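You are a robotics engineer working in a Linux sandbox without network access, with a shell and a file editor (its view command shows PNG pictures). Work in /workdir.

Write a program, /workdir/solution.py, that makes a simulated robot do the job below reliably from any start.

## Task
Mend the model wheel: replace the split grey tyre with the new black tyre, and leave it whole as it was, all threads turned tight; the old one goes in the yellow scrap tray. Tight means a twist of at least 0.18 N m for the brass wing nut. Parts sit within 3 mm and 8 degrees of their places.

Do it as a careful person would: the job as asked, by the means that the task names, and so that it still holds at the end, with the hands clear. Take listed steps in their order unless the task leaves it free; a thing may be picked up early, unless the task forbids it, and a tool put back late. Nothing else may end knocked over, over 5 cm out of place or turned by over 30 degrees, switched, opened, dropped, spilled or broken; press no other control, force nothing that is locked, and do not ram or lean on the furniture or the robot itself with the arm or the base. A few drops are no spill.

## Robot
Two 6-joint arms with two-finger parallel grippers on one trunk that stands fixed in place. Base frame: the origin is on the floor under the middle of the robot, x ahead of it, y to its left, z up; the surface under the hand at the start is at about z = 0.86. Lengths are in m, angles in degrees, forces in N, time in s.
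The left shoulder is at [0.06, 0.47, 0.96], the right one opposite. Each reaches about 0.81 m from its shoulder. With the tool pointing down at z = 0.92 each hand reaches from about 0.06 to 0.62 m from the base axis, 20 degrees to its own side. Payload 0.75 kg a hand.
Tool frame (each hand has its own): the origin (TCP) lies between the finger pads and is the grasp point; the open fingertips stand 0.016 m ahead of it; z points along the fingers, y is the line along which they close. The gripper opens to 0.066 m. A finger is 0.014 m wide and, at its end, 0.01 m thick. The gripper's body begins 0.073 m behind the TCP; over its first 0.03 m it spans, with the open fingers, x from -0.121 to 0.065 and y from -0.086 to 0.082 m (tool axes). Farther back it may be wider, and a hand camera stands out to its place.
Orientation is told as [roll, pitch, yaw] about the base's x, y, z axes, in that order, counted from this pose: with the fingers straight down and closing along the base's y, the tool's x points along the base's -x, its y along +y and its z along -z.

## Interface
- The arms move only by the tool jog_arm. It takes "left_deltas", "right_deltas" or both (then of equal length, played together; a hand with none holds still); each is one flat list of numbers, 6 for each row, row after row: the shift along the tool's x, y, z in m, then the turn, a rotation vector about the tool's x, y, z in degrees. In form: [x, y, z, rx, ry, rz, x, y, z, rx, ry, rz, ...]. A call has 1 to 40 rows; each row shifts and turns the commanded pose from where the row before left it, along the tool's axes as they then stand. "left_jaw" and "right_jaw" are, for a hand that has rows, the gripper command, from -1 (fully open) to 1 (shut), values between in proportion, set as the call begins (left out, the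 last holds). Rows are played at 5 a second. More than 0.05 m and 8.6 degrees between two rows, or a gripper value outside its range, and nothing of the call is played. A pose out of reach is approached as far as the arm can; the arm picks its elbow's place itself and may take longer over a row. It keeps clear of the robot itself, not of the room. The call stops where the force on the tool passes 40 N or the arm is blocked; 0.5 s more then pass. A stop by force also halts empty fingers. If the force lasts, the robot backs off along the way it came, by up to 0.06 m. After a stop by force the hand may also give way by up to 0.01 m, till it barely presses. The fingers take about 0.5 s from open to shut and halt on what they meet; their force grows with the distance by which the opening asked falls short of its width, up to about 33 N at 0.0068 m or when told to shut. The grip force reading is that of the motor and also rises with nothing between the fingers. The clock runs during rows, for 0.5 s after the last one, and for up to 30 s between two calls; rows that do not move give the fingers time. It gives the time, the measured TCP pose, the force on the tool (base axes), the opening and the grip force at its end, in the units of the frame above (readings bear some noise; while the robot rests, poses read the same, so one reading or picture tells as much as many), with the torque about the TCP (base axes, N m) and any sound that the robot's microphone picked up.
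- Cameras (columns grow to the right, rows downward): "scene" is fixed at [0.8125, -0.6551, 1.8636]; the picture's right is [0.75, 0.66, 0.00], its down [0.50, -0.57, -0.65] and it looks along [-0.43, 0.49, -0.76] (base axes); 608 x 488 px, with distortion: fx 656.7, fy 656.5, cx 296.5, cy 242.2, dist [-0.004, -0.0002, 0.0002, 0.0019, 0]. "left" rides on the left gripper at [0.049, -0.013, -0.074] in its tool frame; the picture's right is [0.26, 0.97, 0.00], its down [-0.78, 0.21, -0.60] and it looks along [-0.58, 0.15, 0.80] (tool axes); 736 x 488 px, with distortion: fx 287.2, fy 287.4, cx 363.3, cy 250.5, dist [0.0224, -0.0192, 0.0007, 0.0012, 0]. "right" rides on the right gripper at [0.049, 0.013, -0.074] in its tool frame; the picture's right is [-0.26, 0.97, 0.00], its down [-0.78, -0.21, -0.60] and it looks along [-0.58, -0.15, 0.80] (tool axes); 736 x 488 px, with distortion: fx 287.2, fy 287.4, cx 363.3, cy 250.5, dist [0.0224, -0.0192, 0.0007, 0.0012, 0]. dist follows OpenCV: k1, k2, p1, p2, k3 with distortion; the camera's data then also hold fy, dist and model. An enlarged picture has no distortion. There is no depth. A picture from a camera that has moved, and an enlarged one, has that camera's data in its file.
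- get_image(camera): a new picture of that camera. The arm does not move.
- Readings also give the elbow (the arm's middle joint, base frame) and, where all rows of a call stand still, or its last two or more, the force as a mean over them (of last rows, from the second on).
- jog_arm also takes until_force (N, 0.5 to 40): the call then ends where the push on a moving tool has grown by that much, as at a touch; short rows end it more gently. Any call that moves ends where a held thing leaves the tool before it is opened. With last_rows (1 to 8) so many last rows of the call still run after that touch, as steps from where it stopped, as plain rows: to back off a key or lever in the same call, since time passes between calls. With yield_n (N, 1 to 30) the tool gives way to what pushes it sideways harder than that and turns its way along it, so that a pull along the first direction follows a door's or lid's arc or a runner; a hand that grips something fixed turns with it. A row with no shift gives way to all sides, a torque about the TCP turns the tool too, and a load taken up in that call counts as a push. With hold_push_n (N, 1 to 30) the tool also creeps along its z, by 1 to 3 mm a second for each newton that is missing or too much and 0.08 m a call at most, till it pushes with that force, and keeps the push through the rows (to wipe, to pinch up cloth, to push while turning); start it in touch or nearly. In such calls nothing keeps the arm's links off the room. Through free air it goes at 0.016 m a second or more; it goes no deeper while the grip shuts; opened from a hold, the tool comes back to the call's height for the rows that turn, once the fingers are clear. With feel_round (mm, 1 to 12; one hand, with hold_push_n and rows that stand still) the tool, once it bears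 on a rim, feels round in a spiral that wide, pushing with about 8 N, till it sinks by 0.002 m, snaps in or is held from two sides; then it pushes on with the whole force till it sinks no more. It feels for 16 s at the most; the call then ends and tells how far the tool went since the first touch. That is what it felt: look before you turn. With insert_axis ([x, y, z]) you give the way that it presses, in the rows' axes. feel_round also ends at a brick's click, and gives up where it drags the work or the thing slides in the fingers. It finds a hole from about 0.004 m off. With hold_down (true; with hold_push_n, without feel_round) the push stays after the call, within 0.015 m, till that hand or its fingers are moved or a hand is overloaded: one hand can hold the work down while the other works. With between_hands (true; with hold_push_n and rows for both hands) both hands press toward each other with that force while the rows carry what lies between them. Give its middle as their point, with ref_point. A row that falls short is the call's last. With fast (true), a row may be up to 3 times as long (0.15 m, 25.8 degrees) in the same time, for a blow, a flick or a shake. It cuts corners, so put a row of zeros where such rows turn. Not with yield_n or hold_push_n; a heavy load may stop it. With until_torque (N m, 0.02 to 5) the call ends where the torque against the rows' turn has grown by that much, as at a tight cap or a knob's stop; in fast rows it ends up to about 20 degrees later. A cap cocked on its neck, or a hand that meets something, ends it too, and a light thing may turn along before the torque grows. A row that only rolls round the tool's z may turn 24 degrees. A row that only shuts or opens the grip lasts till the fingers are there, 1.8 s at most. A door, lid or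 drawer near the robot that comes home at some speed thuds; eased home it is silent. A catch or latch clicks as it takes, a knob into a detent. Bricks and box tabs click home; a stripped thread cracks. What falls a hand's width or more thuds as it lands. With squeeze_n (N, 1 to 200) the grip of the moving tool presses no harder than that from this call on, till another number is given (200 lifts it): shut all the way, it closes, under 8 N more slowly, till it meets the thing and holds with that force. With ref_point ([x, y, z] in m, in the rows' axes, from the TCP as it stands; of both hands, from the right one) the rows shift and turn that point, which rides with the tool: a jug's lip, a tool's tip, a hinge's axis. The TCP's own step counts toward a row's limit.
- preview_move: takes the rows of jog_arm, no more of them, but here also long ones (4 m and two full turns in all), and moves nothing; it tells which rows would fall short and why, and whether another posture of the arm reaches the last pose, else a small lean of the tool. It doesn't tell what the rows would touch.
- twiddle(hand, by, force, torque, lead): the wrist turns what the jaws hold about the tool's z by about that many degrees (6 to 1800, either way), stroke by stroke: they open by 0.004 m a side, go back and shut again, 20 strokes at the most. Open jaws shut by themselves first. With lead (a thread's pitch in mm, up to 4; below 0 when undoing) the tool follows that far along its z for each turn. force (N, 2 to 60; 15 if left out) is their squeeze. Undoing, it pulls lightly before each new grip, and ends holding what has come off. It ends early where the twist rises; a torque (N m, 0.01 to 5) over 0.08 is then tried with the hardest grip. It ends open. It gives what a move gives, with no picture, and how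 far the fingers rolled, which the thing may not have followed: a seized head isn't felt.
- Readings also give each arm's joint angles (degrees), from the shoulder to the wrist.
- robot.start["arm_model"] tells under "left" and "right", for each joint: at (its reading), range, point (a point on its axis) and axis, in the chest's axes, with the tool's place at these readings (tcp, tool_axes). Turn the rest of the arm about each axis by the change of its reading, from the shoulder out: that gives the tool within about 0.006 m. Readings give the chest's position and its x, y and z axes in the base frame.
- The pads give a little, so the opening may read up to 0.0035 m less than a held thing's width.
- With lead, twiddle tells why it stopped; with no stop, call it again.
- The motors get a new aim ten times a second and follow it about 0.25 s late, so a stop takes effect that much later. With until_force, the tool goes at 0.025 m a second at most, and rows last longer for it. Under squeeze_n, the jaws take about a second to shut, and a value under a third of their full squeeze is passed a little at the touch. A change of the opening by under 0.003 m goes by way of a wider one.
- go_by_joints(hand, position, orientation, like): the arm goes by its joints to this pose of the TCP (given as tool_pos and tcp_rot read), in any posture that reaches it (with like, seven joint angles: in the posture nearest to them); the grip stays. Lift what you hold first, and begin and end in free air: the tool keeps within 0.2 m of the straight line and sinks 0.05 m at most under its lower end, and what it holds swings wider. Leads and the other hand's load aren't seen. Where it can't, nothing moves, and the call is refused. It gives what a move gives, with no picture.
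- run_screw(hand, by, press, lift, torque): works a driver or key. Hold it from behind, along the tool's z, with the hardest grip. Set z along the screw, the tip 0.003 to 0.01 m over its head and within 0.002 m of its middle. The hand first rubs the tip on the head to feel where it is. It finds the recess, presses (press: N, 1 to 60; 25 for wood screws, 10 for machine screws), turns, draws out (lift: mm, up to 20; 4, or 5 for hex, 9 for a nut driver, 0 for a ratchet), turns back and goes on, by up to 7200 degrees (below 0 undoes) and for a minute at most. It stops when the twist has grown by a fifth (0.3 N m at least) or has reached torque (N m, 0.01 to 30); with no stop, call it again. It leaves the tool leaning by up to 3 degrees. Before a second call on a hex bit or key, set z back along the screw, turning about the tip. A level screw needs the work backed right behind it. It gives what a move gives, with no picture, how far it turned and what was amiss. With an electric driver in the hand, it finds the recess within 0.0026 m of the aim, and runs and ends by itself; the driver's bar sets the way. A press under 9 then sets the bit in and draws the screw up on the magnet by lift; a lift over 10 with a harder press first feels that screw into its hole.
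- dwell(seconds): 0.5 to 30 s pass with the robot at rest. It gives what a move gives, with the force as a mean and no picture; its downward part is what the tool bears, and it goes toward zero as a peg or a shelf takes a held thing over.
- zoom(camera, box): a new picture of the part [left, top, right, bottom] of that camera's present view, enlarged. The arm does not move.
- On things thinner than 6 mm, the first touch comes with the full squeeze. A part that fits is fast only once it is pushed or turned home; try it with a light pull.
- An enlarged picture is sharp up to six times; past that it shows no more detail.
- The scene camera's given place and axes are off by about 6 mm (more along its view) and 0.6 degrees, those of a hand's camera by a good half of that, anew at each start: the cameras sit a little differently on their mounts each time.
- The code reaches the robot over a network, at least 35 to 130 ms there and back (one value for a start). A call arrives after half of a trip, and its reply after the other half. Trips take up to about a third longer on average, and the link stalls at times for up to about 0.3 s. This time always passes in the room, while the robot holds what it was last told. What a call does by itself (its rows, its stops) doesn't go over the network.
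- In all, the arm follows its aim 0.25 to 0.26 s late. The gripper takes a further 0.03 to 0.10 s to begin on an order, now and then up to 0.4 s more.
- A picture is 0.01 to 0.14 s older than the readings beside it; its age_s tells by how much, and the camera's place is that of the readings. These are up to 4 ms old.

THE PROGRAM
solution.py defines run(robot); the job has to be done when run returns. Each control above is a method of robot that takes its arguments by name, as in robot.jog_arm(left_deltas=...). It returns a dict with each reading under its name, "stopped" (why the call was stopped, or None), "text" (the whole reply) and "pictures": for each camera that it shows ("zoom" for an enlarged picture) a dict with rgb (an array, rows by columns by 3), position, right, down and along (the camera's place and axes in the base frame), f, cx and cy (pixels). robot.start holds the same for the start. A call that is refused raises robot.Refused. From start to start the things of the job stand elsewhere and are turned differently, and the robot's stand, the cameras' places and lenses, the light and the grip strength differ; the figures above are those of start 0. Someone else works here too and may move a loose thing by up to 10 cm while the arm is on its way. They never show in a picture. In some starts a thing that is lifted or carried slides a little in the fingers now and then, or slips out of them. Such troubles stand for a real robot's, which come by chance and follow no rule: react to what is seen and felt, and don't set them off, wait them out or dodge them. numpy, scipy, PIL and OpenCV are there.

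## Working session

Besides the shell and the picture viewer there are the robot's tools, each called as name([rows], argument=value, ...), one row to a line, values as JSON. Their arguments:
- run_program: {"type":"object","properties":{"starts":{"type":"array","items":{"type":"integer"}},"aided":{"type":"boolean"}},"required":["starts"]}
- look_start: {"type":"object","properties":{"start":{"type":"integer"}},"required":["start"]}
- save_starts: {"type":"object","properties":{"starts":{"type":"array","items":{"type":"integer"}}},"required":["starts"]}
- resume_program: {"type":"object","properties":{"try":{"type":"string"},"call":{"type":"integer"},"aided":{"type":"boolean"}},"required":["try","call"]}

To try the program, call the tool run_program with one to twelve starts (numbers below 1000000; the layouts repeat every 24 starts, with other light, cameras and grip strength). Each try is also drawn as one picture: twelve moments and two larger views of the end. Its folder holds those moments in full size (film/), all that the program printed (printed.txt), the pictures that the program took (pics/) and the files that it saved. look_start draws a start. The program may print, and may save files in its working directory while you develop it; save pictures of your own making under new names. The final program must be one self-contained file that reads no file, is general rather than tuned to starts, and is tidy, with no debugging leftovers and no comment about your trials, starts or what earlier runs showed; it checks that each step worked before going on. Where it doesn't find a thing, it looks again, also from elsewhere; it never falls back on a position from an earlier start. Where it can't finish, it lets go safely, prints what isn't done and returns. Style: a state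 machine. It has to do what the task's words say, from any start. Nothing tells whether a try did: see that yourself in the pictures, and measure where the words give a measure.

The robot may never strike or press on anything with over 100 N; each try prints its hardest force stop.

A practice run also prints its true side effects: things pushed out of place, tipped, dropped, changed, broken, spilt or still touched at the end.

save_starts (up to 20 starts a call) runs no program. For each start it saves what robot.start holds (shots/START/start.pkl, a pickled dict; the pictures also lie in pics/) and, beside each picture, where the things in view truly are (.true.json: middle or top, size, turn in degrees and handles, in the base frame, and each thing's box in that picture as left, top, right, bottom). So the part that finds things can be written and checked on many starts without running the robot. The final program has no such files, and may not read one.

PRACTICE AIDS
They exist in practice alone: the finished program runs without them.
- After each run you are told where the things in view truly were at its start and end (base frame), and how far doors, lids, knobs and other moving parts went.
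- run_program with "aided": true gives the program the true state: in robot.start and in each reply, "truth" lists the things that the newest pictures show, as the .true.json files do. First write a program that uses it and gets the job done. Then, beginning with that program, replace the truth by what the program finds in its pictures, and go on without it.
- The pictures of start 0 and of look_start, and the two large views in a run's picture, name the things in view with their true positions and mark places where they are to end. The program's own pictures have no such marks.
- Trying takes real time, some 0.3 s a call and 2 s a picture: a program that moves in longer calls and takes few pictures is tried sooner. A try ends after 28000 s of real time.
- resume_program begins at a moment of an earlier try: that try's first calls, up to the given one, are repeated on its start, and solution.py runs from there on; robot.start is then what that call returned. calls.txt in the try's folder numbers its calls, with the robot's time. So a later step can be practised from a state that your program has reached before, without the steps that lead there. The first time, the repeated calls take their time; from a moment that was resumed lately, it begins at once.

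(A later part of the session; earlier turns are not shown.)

```bash
cd /workdir && cat src/c_job.py && cat src/z_debug.py
```

```text
class Part:
    """A part of the wheel: how the fingers take it, and the heights of its foot where it meets the axle and seats."""

    def __init__(self, name, shape, radius, gaps, opening, grip, entry, seat):
        self.name, self.shape, self.radius, self.gaps = name, shape, radius, gaps
        self.opening, self.grip, self.entry, self.seat = opening, grip, entry, seat
        self.height = 2 * shape.middle[2]
        self.pose = None

    def upright(self, place, yaw=None):
        """The poses to try for this part standing at a place."""
        yaws = range(0, self.shape.symmetry or 1, 10) if yaw is None or not self.shape.symmetry else yaw + np.arange(-30, 31, 10)
        return [Pose(place, spin(yaw)) for yaw in yaws]


class Lost(Failed):
    """A part is not where it was thought to be."""


class Job:
    TRAVEL = 0.98

    def __init__(self, robot):
        self.link = Link(robot)
        self.arms = [Arm(self.link, side, robot.start) for side in ('left', 'right')]
        self.scene_size = np.array(robot.start['pictures']['scene']['rgb'].shape[1::-1])
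        self.nut = Part('wing nut', NUT, 0.017, (0.009, 0.016), 0.040, 0.020, 0.933, 0.926)
        self.ring = Part('bead ring', RING, 0.021, (0.037, 0.043), 0.058, 0.018, 0.933, 0.918)
        self.old_tyre = Part('grey tyre', OLD_TYRE, 0.029, (0.053, 0.059), 0.066, 0.020, 0.918, 0.894)
        self.new_tyre = Part('black tyre', NEW_TYRE, 0.029, (0.053, 0.059), 0.066, 0.020, 0.918, 0.894)
        self.rim = Part('rim', RIM, 0.021, (0.026, 0.031), 0.050, 0.031, 0.897, 0.890)
        self.main = self.busy = self.axle = self.tray = self.overview = self.held = None
        self.known = []

    # Seeing

    def scene(self, point=None, radius=None):
        """A picture from the fixed camera: all of its view, or the ball round a point."""
        size = self.scene_size
        half, middle = size / 2, size / 2
        if point is not None:
            half = half * np.clip(2 * radius * self.overview.scale(point) / size[1], 1 / 6, 1)
            middle = np.clip(self.overview.project(point), half, size - half)
        box = [int(round(v)) for v in np.r_[middle - half, middle + half]]
        view = View(self.link.call('zoom', camera='scene', box=box)['pictures']['zoom'])
        if point is None:
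            self.overview = view
        else:
            view.balance(self.overview.white)
        return view

    def close_up(self, arm, part, pose, margin=0.008):
        return arm.look(arm.box_round(ball(pose.carry(part.shape.middle), part.shape.radius + margin)))

    def spot(self, arm, part, pose, reach=0.012):
        """The true pose of a part that should be standing near this one."""
        view = self.close_up(arm, part, pose, reach)
        guesses = [guess for rise in (0, -0.003, 0.003) for guess in part.upright(pose.place + rise * UP)]
        found, mark = match([view], part.shape, guesses, reach, [3, 3, 3, 3, 3, 8])
        if mark < 0.25:
            raise Lost(f'the {part.name} is not where it was')
        return found

    def search(self, part, arm):
        """Look for a part on the table, first from where the cameras are, then from elsewhere."""
        chart = Chart(self.axle, 0.4)
        for offset in ([0, 0], [-0.06, -0.14], [-0.06, 0.14], [0.08, 0]):
            if any(offset):
                arm = self.nearest_arm(self.axle + [*offset, 0])
                self.travel(arm, at(self.axle[:2] + offset, 1.04))
            for view in (self.scene, arm.look):
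                view = view()
                for place, mark in chart.patches(view, part.shape.colour, TABLE + part.height * 0.7, part.radius, 3):
                    if mark > 0.15:
                        near = arm.look(arm.box_round(ball(place, 0.055))) if view.arm else self.scene(place, 0.055)
                        pose, mark = match([near], part.shape, part.upright(at(place, TABLE)), 0.02, [3, 3, 3, 3, 3, 8])
                        if mark > 0.25:
                            return pose
        raise Failed(f'the {part.name} is not to be found')

    def in_hand(self, arm, part):
        """See how the part sits in the fingers."""
        self.check_grip(arm, part)
        view = self.close_up(arm, part, Pose(*arm.pose()) * self.held)
        guesses = [view.tool * Pose([0, 0, dz], turn([0, np.radians(pitch), 0])) * self.held for dz in (0, -0.003, 0.003) for pitch in (0, -8, 8)]
        pose, mark = match([view], part.shape, guesses, 0.008, [3, 1, 3, 3, 6, 10], view.tool.axes)
        if mark < 0.2:
            raise Lost(f'the {part.name} is not seen in the hand')
        self.held = view.tool.inverse() * pose
        note('held', part.name, self.held.place * 1000, np.degrees(self.held.axes[:2, 2]), self.held.yaw)  #D

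    def check_grip(self, arm, part):
        if not part.gaps[0] < arm.now().gap < part.gaps[1]:
            raise Lost(f'the {part.name} is not in the hand')

    def ground(self, arm, ignore=None):
        return Chart(self.axle, 0.4).survey([self.scene(), arm.look()], ignore)

    # Moving

    def nearest_arm(self, place):
        return min(self.arms, key=lambda arm: apart(place, arm.shoulder))

    def rise(self, arm, height=TRAVEL):
        for _ in range(4):
            place, axes = arm.pose()
            if place[2] > height - 0.006:
                break
            arm.move(*self.reachable(arm, at(place, height + 0.004), axes), step=0.02)

    @staticmethod
    def reachable(arm, place, axes):
        """This pose, with the fingers swung outward as far as the arm needs."""
        hinge = -along(arm.azimuth(place) + 90)
        leans = [turn(hinge * np.radians(lean)) @ axes for lean in range(0, 60, 2)]
        return place, next((axes for axes in leans if arm.slack(place, axes) > 0), leans[-1])

    def park(self, arm):
        self.rise(arm, 1.04)
        arm.move(np.array([0.30, 0.42 * arm.outward, 1.10]), pointing_down(0))

    def travel(self, arm, place, axes=None):
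        """Go to a pose by way of a height that clears the wheel, with the other arm out of the way."""
        if self.busy not in (None, arm):
            self.park(self.busy)
        self.busy = arm
        axes = pointing_down(arm.azimuth(place)) if axes is None else axes
        if apart(arm.pose()[0], place) > 0.02:
            self.rise(arm)
            arm.move(*self.reachable(arm, at(place, max(place[2], self.TRAVEL + 0.004)), axes), step=0.025)
        arm.move(*self.reachable(arm, place, axes), step=0.02)

    def calibrate(self, arm, shape, pose, coarse=None):
        """Learn how far the hand and its camera are from where they are read, by rolling the hand over a part."""
        coarse, coarse_pose = coarse or (shape, pose)
        top = pose.carry(2 * shape.middle)
        hover, views, hits, box = top + 0.04 * UP, [], [], None
        self.travel(arm, hover + 0.035 * UP)
        for roll in (0, 90, -90, -165):
            for _ in range(2):
                arm.move(*self.reachable(arm, hover, pointing_down(arm.azimuth(hover) + roll)))
            if box is None:
                tips = Pose(*arm.pose()).carry([[0.01, side * 0.04, 0.016] for side in (-1, 1)])
                box = arm.box_round(np.vstack([ball(top - 0.02 * UP, 0.055), tips]))
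            view = arm.look(box)
            guesses = [Pose(coarse_pose.place + rise * UP, coarse_pose.axes) for rise in np.arange(-3, 4) * 0.004]
            seen, mark = match([view], coarse, guesses, 0.035, [4, 4, 8, 5, 5, 0.1])
            if mark > 0.25:
                views.append(view)
                hits.append(edges_near(view, coarse, seen, 0.0005))
                adjust(arm, views, hits, coarse_pose)
        tips = find_tips(views) if len(views) > 2 else None
        if tips is None:
            raise Lost('the hand cannot be set true')
        adjust(arm, views, hits, coarse_pose, tips)
        for reach in (0.002, 0.001, 0.0005):
            adjust(arm, views, [edges_near(view, shape, pose, reach) for view in views], pose, tips)
        note('cal', np.degrees(arm.error[:6]), arm.error[6:12] * 1000, np.degrees(arm.error[12:]), likeness(views, shape, pose))  #D
        [record([view], shape, pose) for view in views]  #D
        self.known.append(arm)
        return views

    @staticmethod
    def grasp_place(part, place, axes):
        """Where the TCP goes for the fingers' ends to close on the part's axis."""
        return place + (part.grip - 0.010 + 0.007 * np.hypot(*axes[:2, 2])) * UP - 0.010 * axes[:, 2]

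    def grasp(self, arm, part, axes):
        """Go over a part, look at it, and close the fingers on it."""
        arm.open_to(0.066, 1)
        hover = self.grasp_place(part, part.pose.place, axes) + (part.height + 0.016) * UP
        self.travel(arm, hover, axes)
        arm.settle(*self.reachable(arm, hover, axes), 0.005, 0.008, 3)
        part.pose = self.spot(arm, part, part.pose)
        if part.shape.symmetry:
            axes = spin(wrap(part.pose.yaw - yaw_of(axes), 180)) @ axes
        place = self.grasp_place(part, part.pose.place, axes)
        arm.open_to(part.opening, 1)
        arm.settle(place + part.height * UP, axes, 0.0015, 0.004)
        arm.settle(place, axes, 0.001, 0.0015)
        arm.open_to(0, 5)
        self.held = Pose(*arm.pose()).inverse() * part.pose
        self.in_hand(arm, part)

    def standing(self, place, yaw):
        """The tool's pose that stands the held part upright at a place."""
        axes = righting(pointing_down(yaw) @ self.held.axes[:, 2]) @ pointing_down(yaw)
        return place - axes @ self.held.place, axes

    def foot(self, arm):
        return Pose(*arm.pose()).carry(self.held.place)

    def creep(self, arm, part, goal, step, twist=0.0):
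        """Move the held part's foot straight up or down to the goal in small steps; true unless it meets something."""
        for _ in range(40):
            foot = self.foot(arm)
            if (goal[2] - foot[2]) * step <= 0:
                return True
            astray = apart(foot, goal)
            arm.nudge(arm.sideways(arm.pose()[0] + goal - foot, 0.0003) + UP * step * (astray < 0.0012), twist)
            self.check_grip(arm, part)
            if step < 0 and arm.now().force[2] > 6:
                break
        return False

    def let_go(self, arm, part):
        part.pose = Pose(*arm.pose()) * self.held
        arm.open_to(part.opening, 4)
        self.held = None
        self.rise(arm, arm.pose()[0][2] + part.height + 0.016)

    def lift_off(self, arm, part):
        """Draw a gripped part off the axle."""
        self.creep(arm, part, at(self.foot(arm), part.entry + 0.003), 0.0025)
        self.rise(arm, 0.945 + part.grip)
        self.check_grip(arm, part)

    def put_down(self, arm, part, place):
        yaw = arm.azimuth(place)
        self.travel(arm, *self.standing(place + 0.02 * UP, yaw))
        self.in_hand(arm, part)
        arm.settle(*self.reachable(arm, *self.standing(place + 0.008 * UP, yaw)), 0.004, 0.004)
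        self.creep(arm, part, at(self.foot(arm), place[2]), -0.0025)
        self.let_go(arm, part)

    def free_spot(self, arm, part):
        chart = self.ground(arm)
        places = np.dstack([chart.places, np.full(chart.room.shape, TABLE + 0.06)])
        spare = arm.slack(places, FINGERS_DOWN)
        away = np.linalg.norm(chart.places - self.axle[:2], axis=-1)
        worth = 4 * np.minimum(chart.room - part.radius, 0.035) + np.minimum(spare, 0.06) - 0.5 * away - (spare < 0) - (away < 0.085)
        cell = np.unravel_index(worth.argmax(), worth.shape)
        note('spot', places[cell] - self.axle, chart.room[cell], spare[cell])  #D
        return at(chart.places[cell], TABLE)

    def best_grasp(self, part, arms):
        """The arm and the hand's axes that take a part from the table and also reach the axle with it."""
        chart, options = self.ground(self.busy, (part.pose.place, part.radius + 0.008)), []
        for arm in arms:
            for roll in range(-160, 161, 10):
                yaw = arm.azimuth(part.pose.place) + roll
                lean = max(arm.lean_for(part.pose.place + (part.grip + 0.02) * UP, yaw), arm.lean_for(at(self.axle, 0.97)))
                if lean < 40:
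                    axes = pointing_down(yaw, lean)
                    fingers = part.pose.place + np.outer([-1, 1], axes[:, 1]) * (part.opening / 2 + 0.008)
                    cost = lean + 12 * (arm is not self.main) + abs(roll) / 20 + 2000 * max(0, 0.02 - chart.room_at(fingers).min())
                    options.append((cost, arm, axes))
        return min(options, key=lambda option: option[0])[1:]

    def fetch(self, part):
        if part.pose is None:
            part.pose = self.search(part, self.busy)
        if part.shape.symmetry:
            arm = self.main
            azimuth = arm.azimuth(part.pose.place)
            axes = pointing_down(azimuth + wrap(part.pose.yaw - azimuth, 180))
        else:
            arm, axes = self.best_grasp(part, self.arms if part is self.new_tyre else [self.main])
        note('fetch', part.name, arm.side, yaw_of(axes) - arm.azimuth(part.pose.place), np.degrees(np.arccos(-axes[2, 2])))  #D
        if arm not in self.known:
            self.calibrate(arm, part.shape, Pose(at(part.pose.place, TABLE)))
        self.grasp(arm, part, axes)
        return arm

    def put_on(self, arm, part, roll=0):
        """Lower a held part onto the axle; the height that its foot came to."""
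        yaw = arm.azimuth(self.axle) + roll
        self.travel(arm, *self.standing(at(self.axle, 0.948), yaw))
        arm.settle(*self.standing(at(self.axle, 0.944), yaw), 0.002, 0.004)
        self.in_hand(arm, part)
        arm.settle(*self.standing(at(self.axle, part.entry + 0.008), yaw), 0.001, 0.003)
        self.creep(arm, part, at(self.axle, part.seat), -0.002)
        return self.foot(arm)[2]

    def wind(self, arm, sense, height, **options):
        """Grip the nut and turn it by about half a turn; sense 1 undoes it."""
        azimuth = arm.azimuth(self.axle)
        start = sense * (wrap(sense * (self.nut.pose.yaw - azimuth) + 75, 180) - 75)
        axes = pointing_down(azimuth + start)
        arm.roll(wrap(yaw_of(arm.pose()[1]) - azimuth) - start)
        arm.settle(at(self.axle, height + self.nut.grip), axes, 0.001, 0.002, 8)
        arm.open_to(0, 4)
        self.check_grip(arm, self.nut)
        reply = arm.roll(start - sense * 100, **options)
        self.nut.pose = Pose(at(self.axle, height), spin(yaw_of(arm.pose()[1])))
        return reply

    def nut_height(self, arm):
        """Look at the nut on the stud, between the open fingers."""
        view = self.close_up(arm, self.nut, self.nut.pose)
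        guesses = [guess for rise in (-0.002, 0.002) for guess in self.nut.upright(self.nut.pose.place + rise * UP, self.nut.pose.yaw)]
        self.nut.pose, mark = match([view], NUT, guesses, 0.006, [1, 1, 3, 2, 2, 10])
        if mark < 0.25:
            raise Lost('the wing nut is not on the stud')
        return self.nut.pose.place[2]

    # States

    def find_wheel(self):
        for arm in self.arms:
            self.park(arm)
        place, mark = Chart([0.45, 0.0], 0.4).patches(self.scene(), 'red', 0.924, 0.021)[0]
        guesses = [Pose(at(place, TABLE), spin(yaw)) for yaw in range(0, 90, 5)]
        wheel, mark = match([self.scene(place - 0.03 * UP, 0.065)], WHEEL, guesses, 0.012, [3, 3, 3, 1, 1, 5])
        self.axle, self.main = at(wheel.carry([0, 0, 0.06]), TABLE), self.nearest_arm(wheel.place)
        align(self)  #D
        views = self.calibrate(self.main, WHEEL, Pose(self.axle, spin(wheel.yaw)), (RING, Pose(at(self.axle, self.ring.seat))))
        self.nut.pose, mark = match(views, NUT, self.nut.upright(at(self.axle, self.nut.seat)), 0.003, [1, 1, 1, 1, 1, 10])
        self.ring.pose, self.old_tyre.pose = (Pose(at(self.axle, part.seat)) for part in (self.ring, self.old_tyre))
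        return self.undo_nut

    def undo_nut(self):
        arm, nut = self.main, self.nut
        self.aside = self.free_spot(arm, nut)
        arm.open_to(nut.opening, 1)
        height = nut.seat
        for stroke in range(13):
            self.wind(arm, 1, height)
            arm.open_to(nut.opening)
            height = self.nut_height(arm)
        return self.remove_nut

    def remove_nut(self):
        arm, nut = self.main, self.nut
        arm.open_to(0, 4)
        self.held = Pose(*arm.pose()).inverse() * nut.pose
        self.lift_off(arm, nut)
        self.put_down(arm, nut, self.aside)
        nut.pose = self.spot(arm, nut, nut.pose)
        return self.remove_ring

    def remove_ring(self):
        arm, ring = self.main, self.ring
        self.travel(arm, at(self.axle, self.TRAVEL))
        aside = self.free_spot(arm, ring)
        self.grasp(arm, ring, pointing_down(arm.azimuth(self.axle)))
        self.lift_off(arm, ring)
        self.put_down(arm, ring, aside)
        ring.pose = self.spot(arm, ring, ring.pose)
        return self.scrap_tyre

    def scrap_tyre(self):
        arm, tyre = self.main, self.old_tyre
        self.tray = at(Chart(self.axle, 0.4).patches(self.scene(), 'yellow', 0.874, 0.066)[0][0], 0.864)
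        self.grasp(arm, tyre, pointing_down(arm.azimuth(self.axle)))
        self.lift_off(arm, tyre)
        self.put_down(arm, tyre, self.tray)
        return self.check_rim

    def check_rim(self):
        arm = self.main
        self.travel(arm, at(self.axle, self.TRAVEL))
        pose = Pose(at(self.axle, self.rim.seat))
        guesses = [Pose(pose.place, turn(np.radians([a, b, 0]))) for a in range(-24, 25, 6) for b in range(-24, 25, 6)]
        self.rim.pose, mark = match([self.close_up(arm, self.rim, pose, 0.012)], RIM, guesses, 0.008, [3, 3, 2, 5, 5, 0.1])
        if self.rim.pose.tilt > 4:
            raise Failed('the rim is cocked')
        return self.fit_tyre

    def fit_tyre(self):
        arm = self.fetch(self.new_tyre)
        note('came to', self.put_on(arm, self.new_tyre))  #D
        self.let_go(arm, self.new_tyre)
        self.spot(arm, self.new_tyre, self.new_tyre.pose)
        return self.fit_ring

    def fit_ring(self):
        arm = self.fetch(self.ring)
        note('came to', self.put_on(arm, self.ring))  #D
        self.let_go(arm, self.ring)
        self.spot(arm, self.ring, self.ring.pose)
        return self.fit_nut

    def fit_nut(self):
        arm, nut = self.fetch(self.nut), self.nut
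        height = self.put_on(arm, nut, 100)
        note('came to', height)  #D
        nut.pose = Pose(at(self.axle, height), spin(yaw_of(arm.pose()[1])))
        for stroke in range(20):
            if self.wind(arm, -1, height, until_torque=0.12, step=10)['stopped']:
                break
            arm.open_to(nut.opening)
            height = self.nut_height(arm)
        for _ in range(30):
            arm.jog([0, 0, 0, 0, 0, 1.5] * 2 + STILL * 2)
            if arm.now().torque[2] > 0.33:
                break
        arm.open_to(nut.opening)
        self.nut_height(arm)
        self.park(arm)


def run(robot):
    job = Job(robot)
    state = job.find_wheel
    try:
        while state:
            enter(job, state)  #D
            state = state()
    except Failed as failure:
        print('Not done:', failure)


import pickle, sys, time, traceback
np.set_printoptions(precision=1, suppress=True, linewidth=220)
DBG = {'job': None, 'off': np.zeros(3), 'n': 0, 'calls': 0, 'log': open('log.txt', 'w'), 'truth': {}, 't0': time.time()}
_call = Link.call
def _counted(self, control, **a):
    r = _call(self, control, **a); DBG['calls'] += 1
    for t in r.get('truth') or []:
        if 'centre' in t: DBG['truth'][t['name']] = (t, DBG['calls'])
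    return r
Link.call = _counted
def fmt(v):
    if isinstance(v, (float, np.floating)): return f'{v:.4f}' if abs(v) < 2 else f'{v:.1f}'
    if isinstance(v, np.ndarray) and np.abs(v).max() < 0.5: return np.array2string(v, precision=3)
    return str(v)
def note(*a):
    print(f"#{DBG['calls']}", *map(fmt, a), file=DBG['log'], flush=True)
def rel(p):
    j = DBG['job']
    return (p - (j.axle * [1, 1, 0] if j and j.axle is not None else 0)) * 1000
def trace(arm, rows, reply):
    n = arm.now()
    if not hasattr(arm, 'aim'): arm.aim = Reading(arm.link.robot.start, arm.side)
    for r in np.reshape(rows, (-1, 6)):
        arm.aim.place = arm.aim.place + arm.aim.axes @ r[:3]; arm.aim.axes = arm.aim.axes @ turn(np.radians(r[3:]))
    extra = [k for k in reply if 'reach' in k or 'sound' in k or 'heard' in k or 'micro' in k]
    if reply['stopped'] or any('reach' in k for k in extra): arm.aim = arm.now()
    p, R = arm.pose(); j = DBG['job']; az = arm.azimuth(p); M = spin(az).T
    who = [f.name for f in traceback.extract_stack()[-7:-2] if f.name not in ('jog', 'run', '<module>')][-3:]
    held = f" foot={rel(j.foot(arm))} lean={np.degrees((M @ R @ j.held.axes)[:2, 2])}" if j and j.held else f" p={rel(p)} lean={np.degrees(-(M @ R)[:2, 2])}"
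    note(' ', '/'.join(who), f"{arm.side[0]}{held} roll={wrap(yaw_of(R) - az):.0f} aim={M @ (arm.aim.place - n.place) * 1000} gap={n.gap * 1000:.1f} F={M @ n.force} Tz={n.torque[2]}", reply['stopped'] or '', [(k, reply[k]) for k in extra] or '')
NAMES = {id(NUT): 'brass wing nut', id(RING): 'red bead ring', id(OLD_TYRE): 'split grey tyre', id(NEW_TYRE): 'new black tyre', id(RIM): 'rim', id(WHEEL): 'wheel'}
def true_of(name):
    for k, (t, n) in DBG['truth'].items():
        if k.endswith(name) and n >= DBG['calls'] - 1: return t
def record(views, shape, pose):
    v = views[0]; DBG['n'] += 1; name = NAMES.get(id(shape), '?'); m = likeness(views, shape, pose); t = true_of(name)
    tr = f"| true {rel(np.array(t['centre']) + DBG['off']) - [0, 0, shape.middle[2] * 1000]} tilt {t['tilt']} yaw {t['yaw']}" if t else ''
    who = traceback.extract_stack()[-3].name
    note(f"SEE{DBG['n']}", who, name, rel(pose.carry(shape.middle) - shape.middle), f'tilt {pose.tilt:.1f} yaw {pose.yaw:.0f} m={m:.2f}', tr)
    im = np.ascontiguousarray((255 * (v.rgb / 255.) ** 0.8).astype(np.uint8)); P, U, N = shape.outline(v, pose)
    for u, q in zip(U, edges_near(v, shape, pose, 0.0004)[3]): cv2.circle(im, tuple(u.round().astype(int)), 2, (0, 255, 0) if q > 0.3 else (255, 0, 255), -1)
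    cv2.putText(im, f"{DBG['n']} #{DBG['calls']} {who} {name} {m:.2f}", (5, 28), 0, 0.9, (0, 255, 255), 2)
    cv2.imwrite(f"see{DBG['n']:03d}.jpg", im[:, :, ::-1])
    pickle.dump(dict(call=DBG['calls'], name=name, who=who, f=v.f, middle=v.middle, place=v.place, axes=v.axes, tool=(v.tool.place, v.tool.axes) if v.arm else None, pose=(pose.place, pose.axes), true=t, off=DBG['off'], white=v.white, m=m), open(f"see{DBG['n']:03d}.pkl", 'wb'))
def align(job):
    t = DBG['truth'].get('red bead ring')
    if t: DBG['off'] = (job.axle - t[0]['centre']) * [1, 1, 0]
    note('axle', job.axle * 1000, 'off', DBG['off'] * 1000)
def save(name, *things):
    class P(pickle.Pickler):
        def persistent_id(self, o):
            if isinstance(o, Link): return 'link'
            if isinstance(o, (type, Shape)):
                return next((k for k, v in globals().items() if v is o and k[0].isupper()), None)
        def reducer_override(self, o):
            if type(o).__name__ == 'View': return type(None), ()
            if globals().get(type(o).__name__) is type(o): return object.__new__, (type(o),), o.__dict__
            return NotImplemented
    P(open(name, 'wb')).dump(things)
def restore(link, path):
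    class U(pickle.Unpickler):
        def persistent_load(self, n): return link if n == 'link' else globals()[n]
    return U(open(path, 'rb')).load()
def enter(job, state):
    DBG['job'] = job
    line = f"== {state.__name__} call {DBG['calls']} t={job.link.reply['clock']:.0f} real={time.time() - DBG['t0']:.0f}"
    note(line); print(line)
    save(f"state{DBG['calls']}.pkl", job, state.__name__, DBG['off'])
```

```bash
cd /workdir && ls runs | tail -12 && cat e1.py && ls runs/025_start18 | head -30 && cat runs/025_start18/printed.txt | head -60
```

```text
017_start4
018_start4
019_start4
020_start4
021_start4
022_start4
023_start4
024_start4
025_start18
025_start4
026_start13
026_start4

def jac6(arm,q):
    p,R,J=arm.chain(q); W=np.array([rotvec_of(arm.chain(q+1e-5*e)[1]@R.T)/1e-5 for e in np.eye(6)]).T
    return np.vstack([J,W])
def lag(arm):
    n=arm.now(); return np.degrees(np.linalg.solve(jac6(arm,n.joints),np.r_[arm.aim.place-n.place,rotvec_of(arm.aim.axes@n.axes.T)]))
def jstep(arm,dq,count=1):
    n=arm.now(); d=jac6(arm,n.joints)@np.radians(dq); A=arm.aim.axes
    arm.jog([*(A.T@d[:3]/count),*np.degrees(A.T@d[3:]/count)]*count)
    m=arm.now(); return np.degrees(np.linalg.solve(jac6(arm,n.joints),np.r_[m.place-n.place,rotvec_of(m.axes@n.axes.T)]))
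def run(robot):
    job=Job(robot); a=job.arms[1]; job.park(job.arms[0]); np.set_printoptions(precision=2)
    P=np.array([0.40,-0.07,1.02]); a.move(P,pointing_down(a.azimuth(P))); e=np.eye(6)
    for j in range(5):
        out=[]
        for d in(3,-3,-3,3): jstep(a,e[j]*d,2); out.append(lag(a)[j])
        print('joint',j,'fast lag',np.array(out))
    for j,size in((1,1.0),(0,.5),(2,1),(4,1.0),(3,1.5)):
        for step,count,n in((.12,4,14),(.12,1,14),(.25,1,8)) if j==1 else ((.12*size,1,12),):
            for s in(1,-1):
                jstep(a,e[j]*-2.5*s*(j!=1));jstep(a,e[j]*2.5*s,2); jstep(a,e[j]*.25*s*size); mv=[];lg=[]
                for k in range(n): mv.append(jstep(a,e[j]*step*s,count)[j]); lg.append(lag(a)[j])
                print('joint',j,'step',step*s,'rows',count,'moved',' '.join(f'{v*100:.0f}' for v in mv),'| lag',' '.join(f'{v*100:.0f}' for v in lg))
calls.txt
film
film.png
log.txt
pics
printed.txt
see001.jpg
see001.pkl
see002.jpg
see002.pkl
see003.jpg
see003.pkl
see004.jpg
see004.pkl
see005.jpg
see005.pkl
see006.jpg
see006.pkl
see007.jpg
see007.pkl
see008.jpg
see008.pkl
see009.jpg
see009.pkl
see010.jpg
see010.pkl
see011.jpg
see011.pkl
see012.jpg
see012.pkl
== find_wheel call 0 t=0 real=0
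== undo_nut call 22 t=31 real=39
== remove_nut call 128 t=178 real=204
== remove_ring call 150 t=200 real=229
== scrap_tyre call 203 t=247 real=280
== check_rim call 262 t=300 real=349
== fit_tyre call 267 t=305 real=355
== fit_ring call 327 t=356 real=412
== fit_nut call 373 t=397 real=457
Traceback (most recent call last):
  File "solution.py", line 999, in run
    state = state()
  File "solution.py", line 980, in fit_nut
    if self.wind(arm, -1, height, until_torque=0.12, step=10)['stopped']:
       ~~~~~~~~~^^^^^^^^^^^^^^^^^^^^^^^^^^^^^^^^^^^^^^^^^^^^^
  File "solution.py", line 880, in wind
    arm.roll(wrap(yaw_of(arm.pose()[1]) - azimuth) - start)
    ~~~~~~~~^^^^^^^^^^^^^^^^^^^^^^^^^^^^^^^^^^^^^^^^^^^^^^^
  File "solution.py", line 186, in roll
    return self.jog([0, 0, advance / count, 0, 0, degrees / count] * count, **options)
                           ~~~~~~~~^~~~~~~
ZeroDivisionError: float division by zero
```

```bash
cd /workdir && grep -n "== " runs/025_start18/log.txt; awk '/== fit_tyre/,/== fit_nut/' runs/025_start18/log.txt | cut -c1-210
```

```text
1:#0 == find_wheel call 0 t=0 real=0
30:#22 == undo_nut call 22 t=31 real=39
136:#128 == remove_nut call 128 t=178 real=204
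160:#150 == remove_ring call 150 t=200 real=229
215:#203 == scrap_tyre call 203 t=247 real=280
276:#262 == check_rim call 262 t=300 real=349
282:#267 == fit_tyre call 267 t=305 real=355
344:#327 == fit_ring call 327 t=356 real=412
393:#373 == fit_nut call 373 t=397 real=457
#267 == fit_tyre call 267 t=305 real=355
#269 SEE34 search new black tyre [ 27.2 -94.8 859.1] tilt 0.3 yaw 5 m=0.58 | true [ 27.  -95.  860.1] tilt 0 yaw 33.0
#271   best_grasp/ground/look l p=[  1.8  -0.  983.2] lean=[-0.1 -0.1] roll=-0 aim=[-0.1  1.1 -3.2] gap=66.2 F=[-0.   0.4  1.5] Tz=-0.03  
#272 fetch black tyre left 40.0 0.0000
#273   fetch/grasp/open_to l p=[  1.8  -0.  983. ] lean=[-0.1 -0.1] roll=-0 aim=[-0.1  1.1 -3. ] gap=66.2 F=[-0.1  0.6  1.4] Tz=-0.02  
#274   grasp/travel/move l p=[ 29.6 -94.5 982.1] lean=[-5.3 -0.5] roll=39 aim=[-1.3  0.3 -0.8] gap=66.2 F=[-3.  -0.2  0.3] Tz=-0.01  
#275   grasp/travel/move l p=[ 26.9 -95.3 923.1] lean=[-0.7  0.4] roll=40 aim=[-1.2  0.4 -5. ] gap=66.2 F=[ 1.1 -1.2  1.8] Tz=0.0  
#276   spot/close_up/look l p=[ 26.8 -95.5 922.6] lean=[-0.7  0.4] roll=40 aim=[-1.2  0.6 -4.5] gap=66.2 F=[ 0.4 -0.3  2.4] Tz=0.03  
#277 SEE35 spot new black tyre [ 28.3 -95.8 860.8] tilt 0.5 yaw 0 m=0.62 | true [ 27.  -95.  860.1] tilt 0 yaw 33.0
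#278   fetch/grasp/open_to l p=[ 26.7 -95.4 922.3] lean=[-0.6  0.5] roll=40 aim=[-1.1  0.7 -4.2] gap=66.2 F=[ 0.6 -0.   1.8] Tz=0.03  
#279   grasp/settle/nudge l p=[ 27.  -95.9 910.3] lean=[0.2 0.5] roll=40 aim=[-1.   1.4 -4.6] gap=66.2 F=[0.1 0.4 1.2] Tz=-0.01  
#280   grasp/settle/nudge l p=[ 26.7 -95.6 901.9] lean=[1.2 0.5] roll=40 aim=[-0.6  2.2 -0.2] gap=66.2 F=[-10.5   0.2  -1. ] Tz=0.0  
#281   grasp/settle/move l p=[ 28.7 -95.4 879.3] lean=[0.4 0.1] roll=40 aim=[-0.6  1.6  1.3] gap=66.2 F=[ 4.9 -0.   0.5] Tz=-0.02  
#282   grasp/settle/nudge l p=[ 29.  -95.5 879. ] lean=[0.4 0. ] roll=40 aim=[-0.9  1.   2.7] gap=66.2 F=[5.2 1.1 0.4] Tz=0.03  
#283   grasp/settle/nudge l p=[ 28.9 -94.9 877.6] lean=[ 0.4 -0.1] roll=40 aim=[-0.4  0.2  6.2] gap=66.2 F=[10.6 -0.3  4.8] Tz=0.0  
#284   grasp/settle/nudge l p=[ 28.8 -94.9 877.7] lean=[ 0.5 -0.1] roll=40 aim=[-0.4 -0.5  8.4] gap=66.2 F=[ 0.6 -0.  -0.9] Tz=-0.02  
#285   grasp/settle/nudge l p=[ 28.5 -94.7 877.8] lean=[ 0.5 -0.1] roll=40 aim=[-0.1 -1.  12.1] gap=66.2 F=[10.1 -0.5 -0.8] Tz=-0.01  
#286   grasp/settle/nudge l p=[ 27.9 -94.5 878.5] lean=[ 0.6 -0.1] roll=40 aim=[ 0.7 -1.3 15.4] gap=66.2 F=[12.4  0.1 -0.1] Tz=0.0  
#287   grasp/settle/nudge l p=[ 27.7 -95.  879.1] lean=[ 0.5 -0.1] roll=40 aim=[ 1.1 -1.1 16.5] gap=66.2 F=[ 2.9  0.5 -2.6] Tz=-0.04  
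#288   grasp/settle/nudge l p=[ 27.8 -95.2 879.6] lean=[ 0.4 -0.1] roll=40 aim=[ 1.4 -1.1 17.2] gap=66.2 F=[ 1.2  0.7 -2.3] Tz=-0.04  
#289   fetch/grasp/open_to l p=[ 27.9 -95.8 880.3] lean=[ 0.4 -0.1] roll=40 aim=[ 0.9 -0.8 16.5] gap=57.1 F=[ 1.8 -0.3 -0.9] Tz=0.0  
#290   in_hand/close_up/look l foot=[ 28.2 -95.8 861.3] lean=[ 0.4 -0.1] roll=40 aim=[ 0.8 -0.7 16. ] gap=57.1 F=[3.  0.4 0.5] Tz=-0.01  
#291 SEE36 in_hand new black tyre [ 28.4 -96.1 862.2] tilt 0.4 yaw 6 m=0.58 | true [ 27.  -95.  861.1] tilt 0 yaw 33.0
#291 held black tyre [-0.4 -0.1 18.6] [-0.253 -0.026] 163.7
#292   travel/rise/move l foot=[ 29.  -96.8 963.8] lean=[-7.3 -0.3] roll=40 aim=[-1.7 -0.2 18. ] gap=57.1 F=[ 2.6  0.8 -2.1] Tz=0.0  
#293   put_on/travel/move l foot=[ -1.6  -3.7 969.6] lean=[-1.2  0.3] roll=1 aim=[-3.   2.7  9.5] gap=57.1 F=[ 7.3  0.4 -0.3] Tz=0.04  
#294   put_on/travel/move l foot=[ -1.4   1.  954.6] lean=[-0.8  0.2] roll=-0 aim=[-0.5  2.8  2.9] gap=57.1 F=[ 4.1 -0.7  0.9] Tz=0.02  
#295   put_on/settle/nudge l foot=[ -0.9   1.  950.9] lean=[-0.5  0.3] roll=-0 aim=[ 0.4  2.5 -0.9] gap=57.1 F=[-5.   0.  -0.2] Tz=0.02  
#296   put_on/settle/nudge l foot=[  0.3   0.1 947.6] lean=[-0.5  0.2] roll=-0 aim=[-0.   2.3 -2.4] gap=57.1 F=[-2.5 -0.5  0.6] Tz=-0.02  
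#297   in_hand/close_up/look l foot=[  0.6   0.3 946.3] lean=[-0.4  0.2] roll=-0 aim=[-0.2  2.  -1.1] gap=57.1 F=[-3.   0.  -0.2] Tz=0.0  
#298 SEE37 in_hand new black tyre [  0.6   0.3 946.2] tilt 0.7 yaw -30 m=0.61 | true [  0.    1.  946.1] tilt 1 yaw -3.0
#298 held black tyre [-0.6 -0.1 18.7] [ 0.02  -0.176] 163.8
#299   put_on/settle/move l foot=[  1.1  -0.9 929.8] lean=[-0.4  0.2] roll=-0 aim=[-1.4  1.8 -4.9] gap=57.1 F=[ 0.6 -0.5  1.2] Tz=0.0  
#300   put_on/settle/nudge l foot=[  1.   -0.2 926.2] lean=[0.1 0.1] roll=-0 aim=[-1.9  1.4 -3.9] gap=57.1 F=[-1.6 -0.  -0.2] Tz=0.0  
#301   put_on/settle/nudge l foot=[  0.4   0.1 925.4] lean=[0.2 0.1] roll=-0 aim=[-1.9  1.2 -3.1] gap=57.1 F=[0.8 0.6 0.8] Tz=-0.02  
#302   put_on/creep/nudge l foot=[ -0.8   1.7 922.2] lean=[1.  0.1] roll=-0 aim=[-0.2  0.8 -2. ] gap=57.1 F=[-4.5 -0.4 -0.8] Tz=-0.05  
#303   put_on/creep/nudge l foot=[ -0.9   1.5 922.1] lean=[1.  0.2] roll=-0 aim=[ 1.   0.5 -1.9] gap=57.1 F=[-2.8 -0.2  1.2] Tz=0.03  
#304   put_on/creep/nudge l foot=[  1.3  -0.1 921.4] lean=[0.3 0. ] roll=-0 aim=[-0.2 -0.1 -1.1] gap=57.1 F=[2.7 0.5 2.1] Tz=-0.02  
#305   put_on/creep/nudge l foot=[  1.1   0.2 921.3] lean=[0.4 0. ] roll=0 aim=[-0.6 -0.8 -1. ] gap=57.1 F=[-3.3 -1.2 -1. ] Tz=0.0  
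#306   put_on/creep/nudge l foot=[ -0.3  -0.6 921. ] lean=[ 0.5 -0.1] roll=0 aim=[-0.7  0.1 -2.8] gap=57.1 F=[ 0.8 -1.   1. ] Tz=0.0  
#307   put_on/creep/nudge l foot=[ -0.7  -0.7 918. ] lean=[0.8 0.2] roll=0 aim=[-0.6  0.8 -1.8] gap=57.1 F=[-3.9  0.3 -0.9] Tz=-0.05  
#308   put_on/creep/nudge l foot=[ -0.5  -0.2 916.9] lean=[1.  0.1] roll=0 aim=[-0.4  1.1 -2.7] gap=57.1 F=[-4.2  1.3  1.2] Tz=0.02  
#309   put_on/creep/nudge l foot=[ -0.3   0.1 914.4] lean=[1.2 0.1] roll=0 aim=[-0.4  1.1 -2.2] gap=57.1 F=[-3.7 -0.2  0.6] Tz=0.0  
#310   put_on/creep/nudge l foot=[  0.1  -0.4 913.8] lean=[1.1 0.1] roll=0 aim=[-0.8  1.1 -3.6] gap=57.1 F=[1.1 0.6 2. ] Tz=-0.03  
#311   put_on/creep/nudge l foot=[ -0.3  -0.  910.6] lean=[1.5 0.2] roll=0 aim=[-0.7  1.1 -2.4] gap=57.1 F=[-3.7 -0.1  0. ] Tz=0.04  
#312   put_on/creep/nudge l foot=[ -0.3  -0.2 909.8] lean=[1.6 0.2] roll=0 aim=[-0.8  1.3 -3.6] gap=57.1 F=[-0.8 -0.6  1.2] Tz=-0.02  
#313   put_on/creep/nudge l foot=[ -0.3   0.3 905.9] lean=[2.2 0.1] roll=0 aim=[-0.6  1.2 -1.7] gap=57.1 F=[-4.   0.5 -1.7] Tz=-0.03  
#314   put_on/creep/nudge l foot=[ -0.2   0.4 905.4] lean=[2.2 0.1] roll=0 aim=[-0.3  1.  -3.2] gap=57.1 F=[-0.7 -1.1  0.6] Tz=0.01  
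#315   put_on/creep/nudge l foot=[  0.4  -0.1 904.1] lean=[2.2 0.1] roll=0 aim=[-0.8  0.9 -3.9] gap=57.1 F=[-0.4 -0.9  1.4] Tz=0.0  
#316   put_on/creep/nudge l foot=[ -0.2  -0.3 900.3] lean=[2.5 0.2] roll=0 aim=[-0.9  1.5 -2.1] gap=57.1 F=[-2.5  0.   0.8] Tz=-0.02  
#317   put_on/creep/nudge l foot=[  0.   -0.1 899.7] lean=[2.5 0.1] roll=0 aim=[-0.9  1.5 -3.5] gap=57.1 F=[ 0.4 -0.2  2.9] Tz=0.06  
#318   put_on/creep/nudge l foot=[  0.1  -0.  897.3] lean=[2.6 0.1] roll=0 aim=[-0.9  1.3 -3.1] gap=57.1 F=[-3.9 -0.1  0.8] Tz=0.0  
#319   put_on/creep/nudge l foot=[ -0.1   0.  895.5] lean=[2.9 0.2] roll=0 aim=[-0.8  1.4 -3.3] gap=57.1 F=[-4.7 -0.3  2. ] Tz=-0.03  
#320   put_on/creep/nudge l foot=[  0.3  -0.1 895.4] lean=[2.8 0.2] roll=0 aim=[-1.1  1.3 -5.2] gap=57.1 F=[-1.3 -0.2  4.3] Tz=0.06  
#321   put_on/creep/nudge l foot=[  0.3  -0.2 895.4] lean=[2.9 0.2] roll=0 aim=[-1.3  1.3 -7.2] gap=57.1 F=[-5.7 -0.1  5.4] Tz=0.0  
#322   put_on/creep/nudge l foot=[  0.3  -0.2 895.3] lean=[2.9 0.2] roll=0 aim=[-1.6  1.3 -9.1] gap=57.1 F=[-5.6 -0.4  7.4] Tz=0.0  
#322 came to 0.8953
#323   fit_tyre/let_go/open_to l foot=[ -0.2   0.7 889.3] lean=[3.6 0.3] roll=0 aim=[-0.8  1.1 -3.1] gap=65.9 F=[-1.1  0.5  1.7] Tz=-0.02  
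#324   let_go/rise/move l p=[ -0.9   0.9 934.6] lean=[5.4 0.5] roll=-0 aim=[ 0.5  1.4 14. ] gap=65.9 F=[ 1.4  1.  -2.4] Tz=0.02  
#325   let_go/rise/move l p=[ -1.    1.  952.4] lean=[5.4 0.5] roll=-0 aim=[ 0.2  1.4 13.4] gap=65.9 F=[ 1.5  0.4 -3. ] Tz=0.0  
#326   spot/close_up/look l p=[ -1.    1.1 953.1] lean=[5.4 0.5] roll=-0 aim=[ 0.3  1.4 12.7] gap=65.9 F=[ 0.3  0.3 -3. ] Tz=0.01  
#327 SEE38 spot new black tyre [  0.4  -0.1 893.9] tilt 1.0 yaw -1 m=0.51 | true [  0.    0.  894.1] tilt 0 yaw -3.0
#327 == fit_ring call 327 t=356 real=412
#329   best_grasp/ground/look l p=[ -0.9   1.1 953.6] lean=[5.3 0.5] roll=-0 aim=[ 0.2  1.3 12.2] gap=65.9 F=[ 1.6 -0.3 -2.3] Tz=0.01  
#330 fetch bead ring left 0.0000 0.0000
#331   fetch/grasp/open_to l p=[ -0.8   1.1 954. ] lean=[5.2 0.5] roll=-0 aim=[ 0.1  1.2 11.8] gap=65.9 F=[ 1.6 -0.  -2.3] Tz=0.0  
#332   travel/rise/move l p=[ -0.8   0.9 982.3] lean=[5.4 0.5] roll=-0 aim=[-0.9  1.4 13.5] gap=65.9 F=[ 0.6 -0.6 -2.3] Tz=0.01  
#333   grasp/travel/move l p=[ 97.5 100.7 994.1] lean=[-1.4  0.1] roll=-0 aim=[2.  0.5 3.6] gap=65.9 F=[-4.5 -0.5 -1.7] Tz=-0.02  
#334   grasp/travel/move l p=[102.8  96.1 911.1] lean=[-1.   0.1] roll=1 aim=[-1.2  0.6 -3.9] gap=65.9 F=[0.7 0.3 1.9] Tz=0.04  
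#335   spot/close_up/look l p=[102.7  96.  910.6] lean=[-1.   0.1] roll=1 aim=[-1.2  0.8 -3.4] gap=65.9 F=[-0.2 -0.5  1.5] Tz=0.0  
#336 SEE39 spot red bead ring [ 98.4  98.1 861.6] tilt 0.9 yaw -0 m=0.83 | true [ 99.   99.  860.1] tilt 0 yaw -144.0
#337   fetch/grasp/open_to l p=[101.7  96.5 909.6] lean=[-0.8  0.1] roll=1 aim=[-0.1  0.8 -2.5] gap=58.2 F=[1.8 0.4 2.8] Tz=0.0  
#338   grasp/settle/move l p=[ 99.4  97.5 889.7] lean=[-0.3 -0.1] roll=0 aim=[-1.2  1.  -4.9] gap=58.2 F=[-0.4  0.5  1.8] Tz=-0.03  
#339   grasp/settle/nudge l p=[ 98.4  97.9 880.8] lean=[ 0.5 -0.1] roll=0 aim=[-1.   1.1 -3.1] gap=58.2 F=[-2.4  0.5  1.5] Tz=0.0  
#340   fetch/grasp/open_to l p=[ 98.3  97.8 880.3] lean=[ 0.6 -0.1] roll=0 aim=[-0.9  1.2 -2.6] gap=40.5 F=[-0.9  0.4  4. ] Tz=-0.03  
#341   in_hand/close_up/look l foot=[ 98.4  98.1 861.6] lean=[0.9 0.1] roll=0 aim=[-0.9  1.2 -2.6] gap=40.5 F=[-0.4  0.5  3.1] Tz=0.02  
#342 SEE40 in_hand red bead ring [ 98.3  97.8 861.4] tilt 0.4 yaw -1 m=0.80 | true [ 99.   98.  860.1] tilt 0 yaw -144.0
#342 held bead ring [-0.1 -0.1 18.8] [ 0.175 -0.015] 151.5
#343   travel/rise/move l foot=[ 96.7  97.8 947.5] lean=[ 2.3 -0.1] roll=-0 aim=[-0.3  1.4 14.9] gap=40.5 F=[ 1.6  1.5 -3. ] Tz=-0.03  
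#344   travel/rise/move l foot=[ 96.6  97.8 965.6] lean=[ 2.3 -0.1] roll=-1 aim=[-0.8  1.5 14.4] gap=40.5 F=[ 3.   0.2 -2.5] Tz=0.0  
#345   put_on/travel/move l foot=[ -0.3  -0.4 968.1] lean=[ 0.5 -0.2] roll=0 aim=[-2.   0.9 10.3] gap=40.5 F=[8.6 0.3 0.9] Tz=0.0  
#346   put_on/travel/move l foot=[ -0.7  -0.5 948.7] lean=[-0.3 -0.3] roll=0 aim=[-1.1  1.9  9.7] gap=40.5 F=[ 8.2 -0.4  0.5] Tz=0.02  
#347   put_on/settle/nudge l foot=[ -0.5  -0.1 948.1] lean=[-0.3 -0.3] roll=0 aim=[-0.9  1.5  7. ] gap=40.5 F=[ 3.1 -0.1 -1. ] Tz=0.02  
#348   put_on/settle/nudge l foot=[ -0.5   0.1 946.8] lean=[-0.3 -0.3] roll=0 aim=[-0.7  1.3  5.4] gap=40.5 F=[6.3 0.6 1.1] Tz=0.0  
#349   in_hand/close_up/look l foot=[ -0.5   0.3 946.8] lean=[-0.3 -0.3] roll=0 aim=[-0.6  1.2  5.4] gap=40.5 F=[ 5.6 -0.6  0. ] Tz=0.02  
#350 SEE41 in_hand red bead ring [ -0.6   0.3 946.9] tilt 0.4 yaw -17 m=0.85 | true [ -1.    0.  946.1] tilt 1 yaw -160.0
#350 held bead ring [-0.1 -0.1 18.7] [ 0.031 -0.1  ] 151.5
#351   put_on/settle/nudge l foot=[ -1.1   0.1 947.4] lean=[-0.  -0.4] roll=0 aim=[0.  1.7 0.8] gap=40.5 F=[-2.8  0.1 -0.3] Tz=0.03  
#352   put_on/settle/nudge l foot=[  0.3  -0.2 945.2] lean=[-0.1 -0.3] roll=0 aim=[-0.6  1.5 -1.5] gap=40.5 F=[-3.   0.5 -0.3] Tz=-0.02  
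#353   put_on/settle/nudge l foot=[  0.4  -0.1 944. ] lean=[ 0.  -0.2] roll=0 aim=[-0.6  1.3 -3.2] gap=40.5 F=[-1.6 -0.4  0.3] Tz=-0.01  
#354   put_on/creep/nudge l foot=[  0.1  -0.2 942.1] lean=[ 0.3 -0.2] roll=0 aim=[-0.8  1.6 -3.3] gap=40.5 F=[-1.4 -0.   1.3] Tz=0.0  
#355   put_on/creep/nudge l foot=[ -0.5   1.  937.3] lean=[ 1.2 -0.1] roll=0 aim=[ 0.2  1.1 -0.6] gap=40.5 F=[-6.7 -0.4 -2. ] Tz=0.01  
#356   put_on/creep/nudge l foot=[ -0.1   0.9 935.4] lean=[ 1.3 -0.1] roll=0 aim=[ 0.6  0.7 -0.7] gap=40.5 F=[-1.8  0.2  1.3] Tz=0.04  
#357   put_on/creep/nudge l foot=[  0.8   0.4 935.5] lean=[ 1.1 -0.2] roll=0 aim=[ 0.2  0.1 -2.8] gap=40.5 F=[-0.8  0.5  0.8] Tz=-0.02  
#358   put_on/creep/nudge l foot=[  1.5   0.  933.4] lean=[ 1.1 -0.3] roll=0 aim=[-0.6 -0.7 -2.7] gap=40.5 F=[-0.   0.1  1.7] Tz=-0.01  
#359   put_on/creep/nudge l foot=[  0.8  -0.5 933.3] lean=[ 1.1 -0.3] roll=0 aim=[-1.1 -0.7 -2.6] gap=40.5 F=[0.8 0.6 1.3] Tz=-0.01  
#360   put_on/creep/nudge l foot=[ -0.4   0.  930.6] lean=[ 1.8 -0.2] roll=0 aim=[-0.8 -0.2 -1.9] gap=40.5 F=[-2.6  0.2 -0.5] Tz=-0.03  
#361   put_on/creep/nudge l foot=[ -0.4   0.2 930.1] lean=[ 1.8 -0.3] roll=0 aim=[-0.5 -0.3 -3.4] gap=40.5 F=[-2.   0.1  0.1] Tz=-0.01  
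#362   put_on/creep/nudge l foot=[ -0.4   0.1 928.8] lean=[ 1.8 -0.3] roll=0 aim=[-0.3 -0.3 -4.1] gap=40.5 F=[-0.   0.4  1.9] Tz=-0.01  
#363   put_on/creep/nudge l foot=[ -0.6  -0.1 926. ] lean=[ 2.1 -0.2] roll=0 aim=[-0.4  0.  -3.3] gap=40.5 F=[-0.3 -0.4  0.6] Tz=0.02  
#364   put_on/creep/nudge l foot=[ -0.4  -0.4 924.6] lean=[ 2.2 -0.1] roll=0 aim=[-0.5  0.4 -3.9] gap=40.5 F=[-0.9  0.3  1.9] Tz=-0.04  
#365   put_on/creep/nudge l foot=[ -0.7  -0.  919.7] lean=[ 2.9 -0.1] roll=0 aim=[-0.3  0.8 -1. ] gap=40.5 F=[-6.  -0.  -1.7] Tz=0.02  
#366   put_on/creep/nudge l foot=[ -0.6  -0.  919.4] lean=[ 3.  -0.1] roll=0 aim=[-0.   1.1 -2.7] gap=40.5 F=[-2.8  0.6 -0.9] Tz=0.02  
#367   put_on/creep/nudge l foot=[ -0.3  -0.3 919.2] lean=[ 2.9 -0.1] roll=0 aim=[-0.1  1.4 -4.5] gap=40.5 F=[-2.  -0.5  3. ] Tz=0.02  
#368   put_on/creep/nudge l foot=[  0.2  -0.9 918.7] lean=[ 2.8 -0.2] roll=0 aim=[-0.9  1.8 -6. ] gap=40.5 F=[-2.3 -0.   6.5] Tz=0.0  
#368 came to 0.9187
#369   fit_ring/let_go/open_to l foot=[  0.8  -1.1 916.4] lean=[ 2.7 -0.2] roll=0 aim=[-1.3  1.5 -3.7] gap=58.5 F=[0.1 0.4 2.2] Tz=0.01  
#370   let_go/rise/move l p=[  0.5  -0.5 952.7] lean=[ 4.  -0.1] roll=0 aim=[0.3 1.3 6.5] gap=58.5 F=[-3.1 -1.2 -1.4] Tz=0.0  
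#371   let_go/rise/move l p=[  0.3  -0.7 960.8] lean=[ 4.3 -0.1] roll=0 aim=[0.1 1.6 8.6] gap=58.5 F=[-2.1  0.1 -2.2] Tz=0.04  
#372   spot/close_up/look l p=[  0.3  -0.7 961.2] lean=[ 4.3 -0.1] roll=0 aim=[0.1 1.6 8.2] gap=58.5 F=[-0.9  0.3 -2. ] Tz=0.0  
#373 SEE42 spot red bead ring [  0.1  -0.8 919. ] tilt 0.5 yaw 0 m=0.71 | true [  0.   -1.  918.1] tilt 0 yaw -160.0
#373 == fit_nut call 373 t=397 real=457
```

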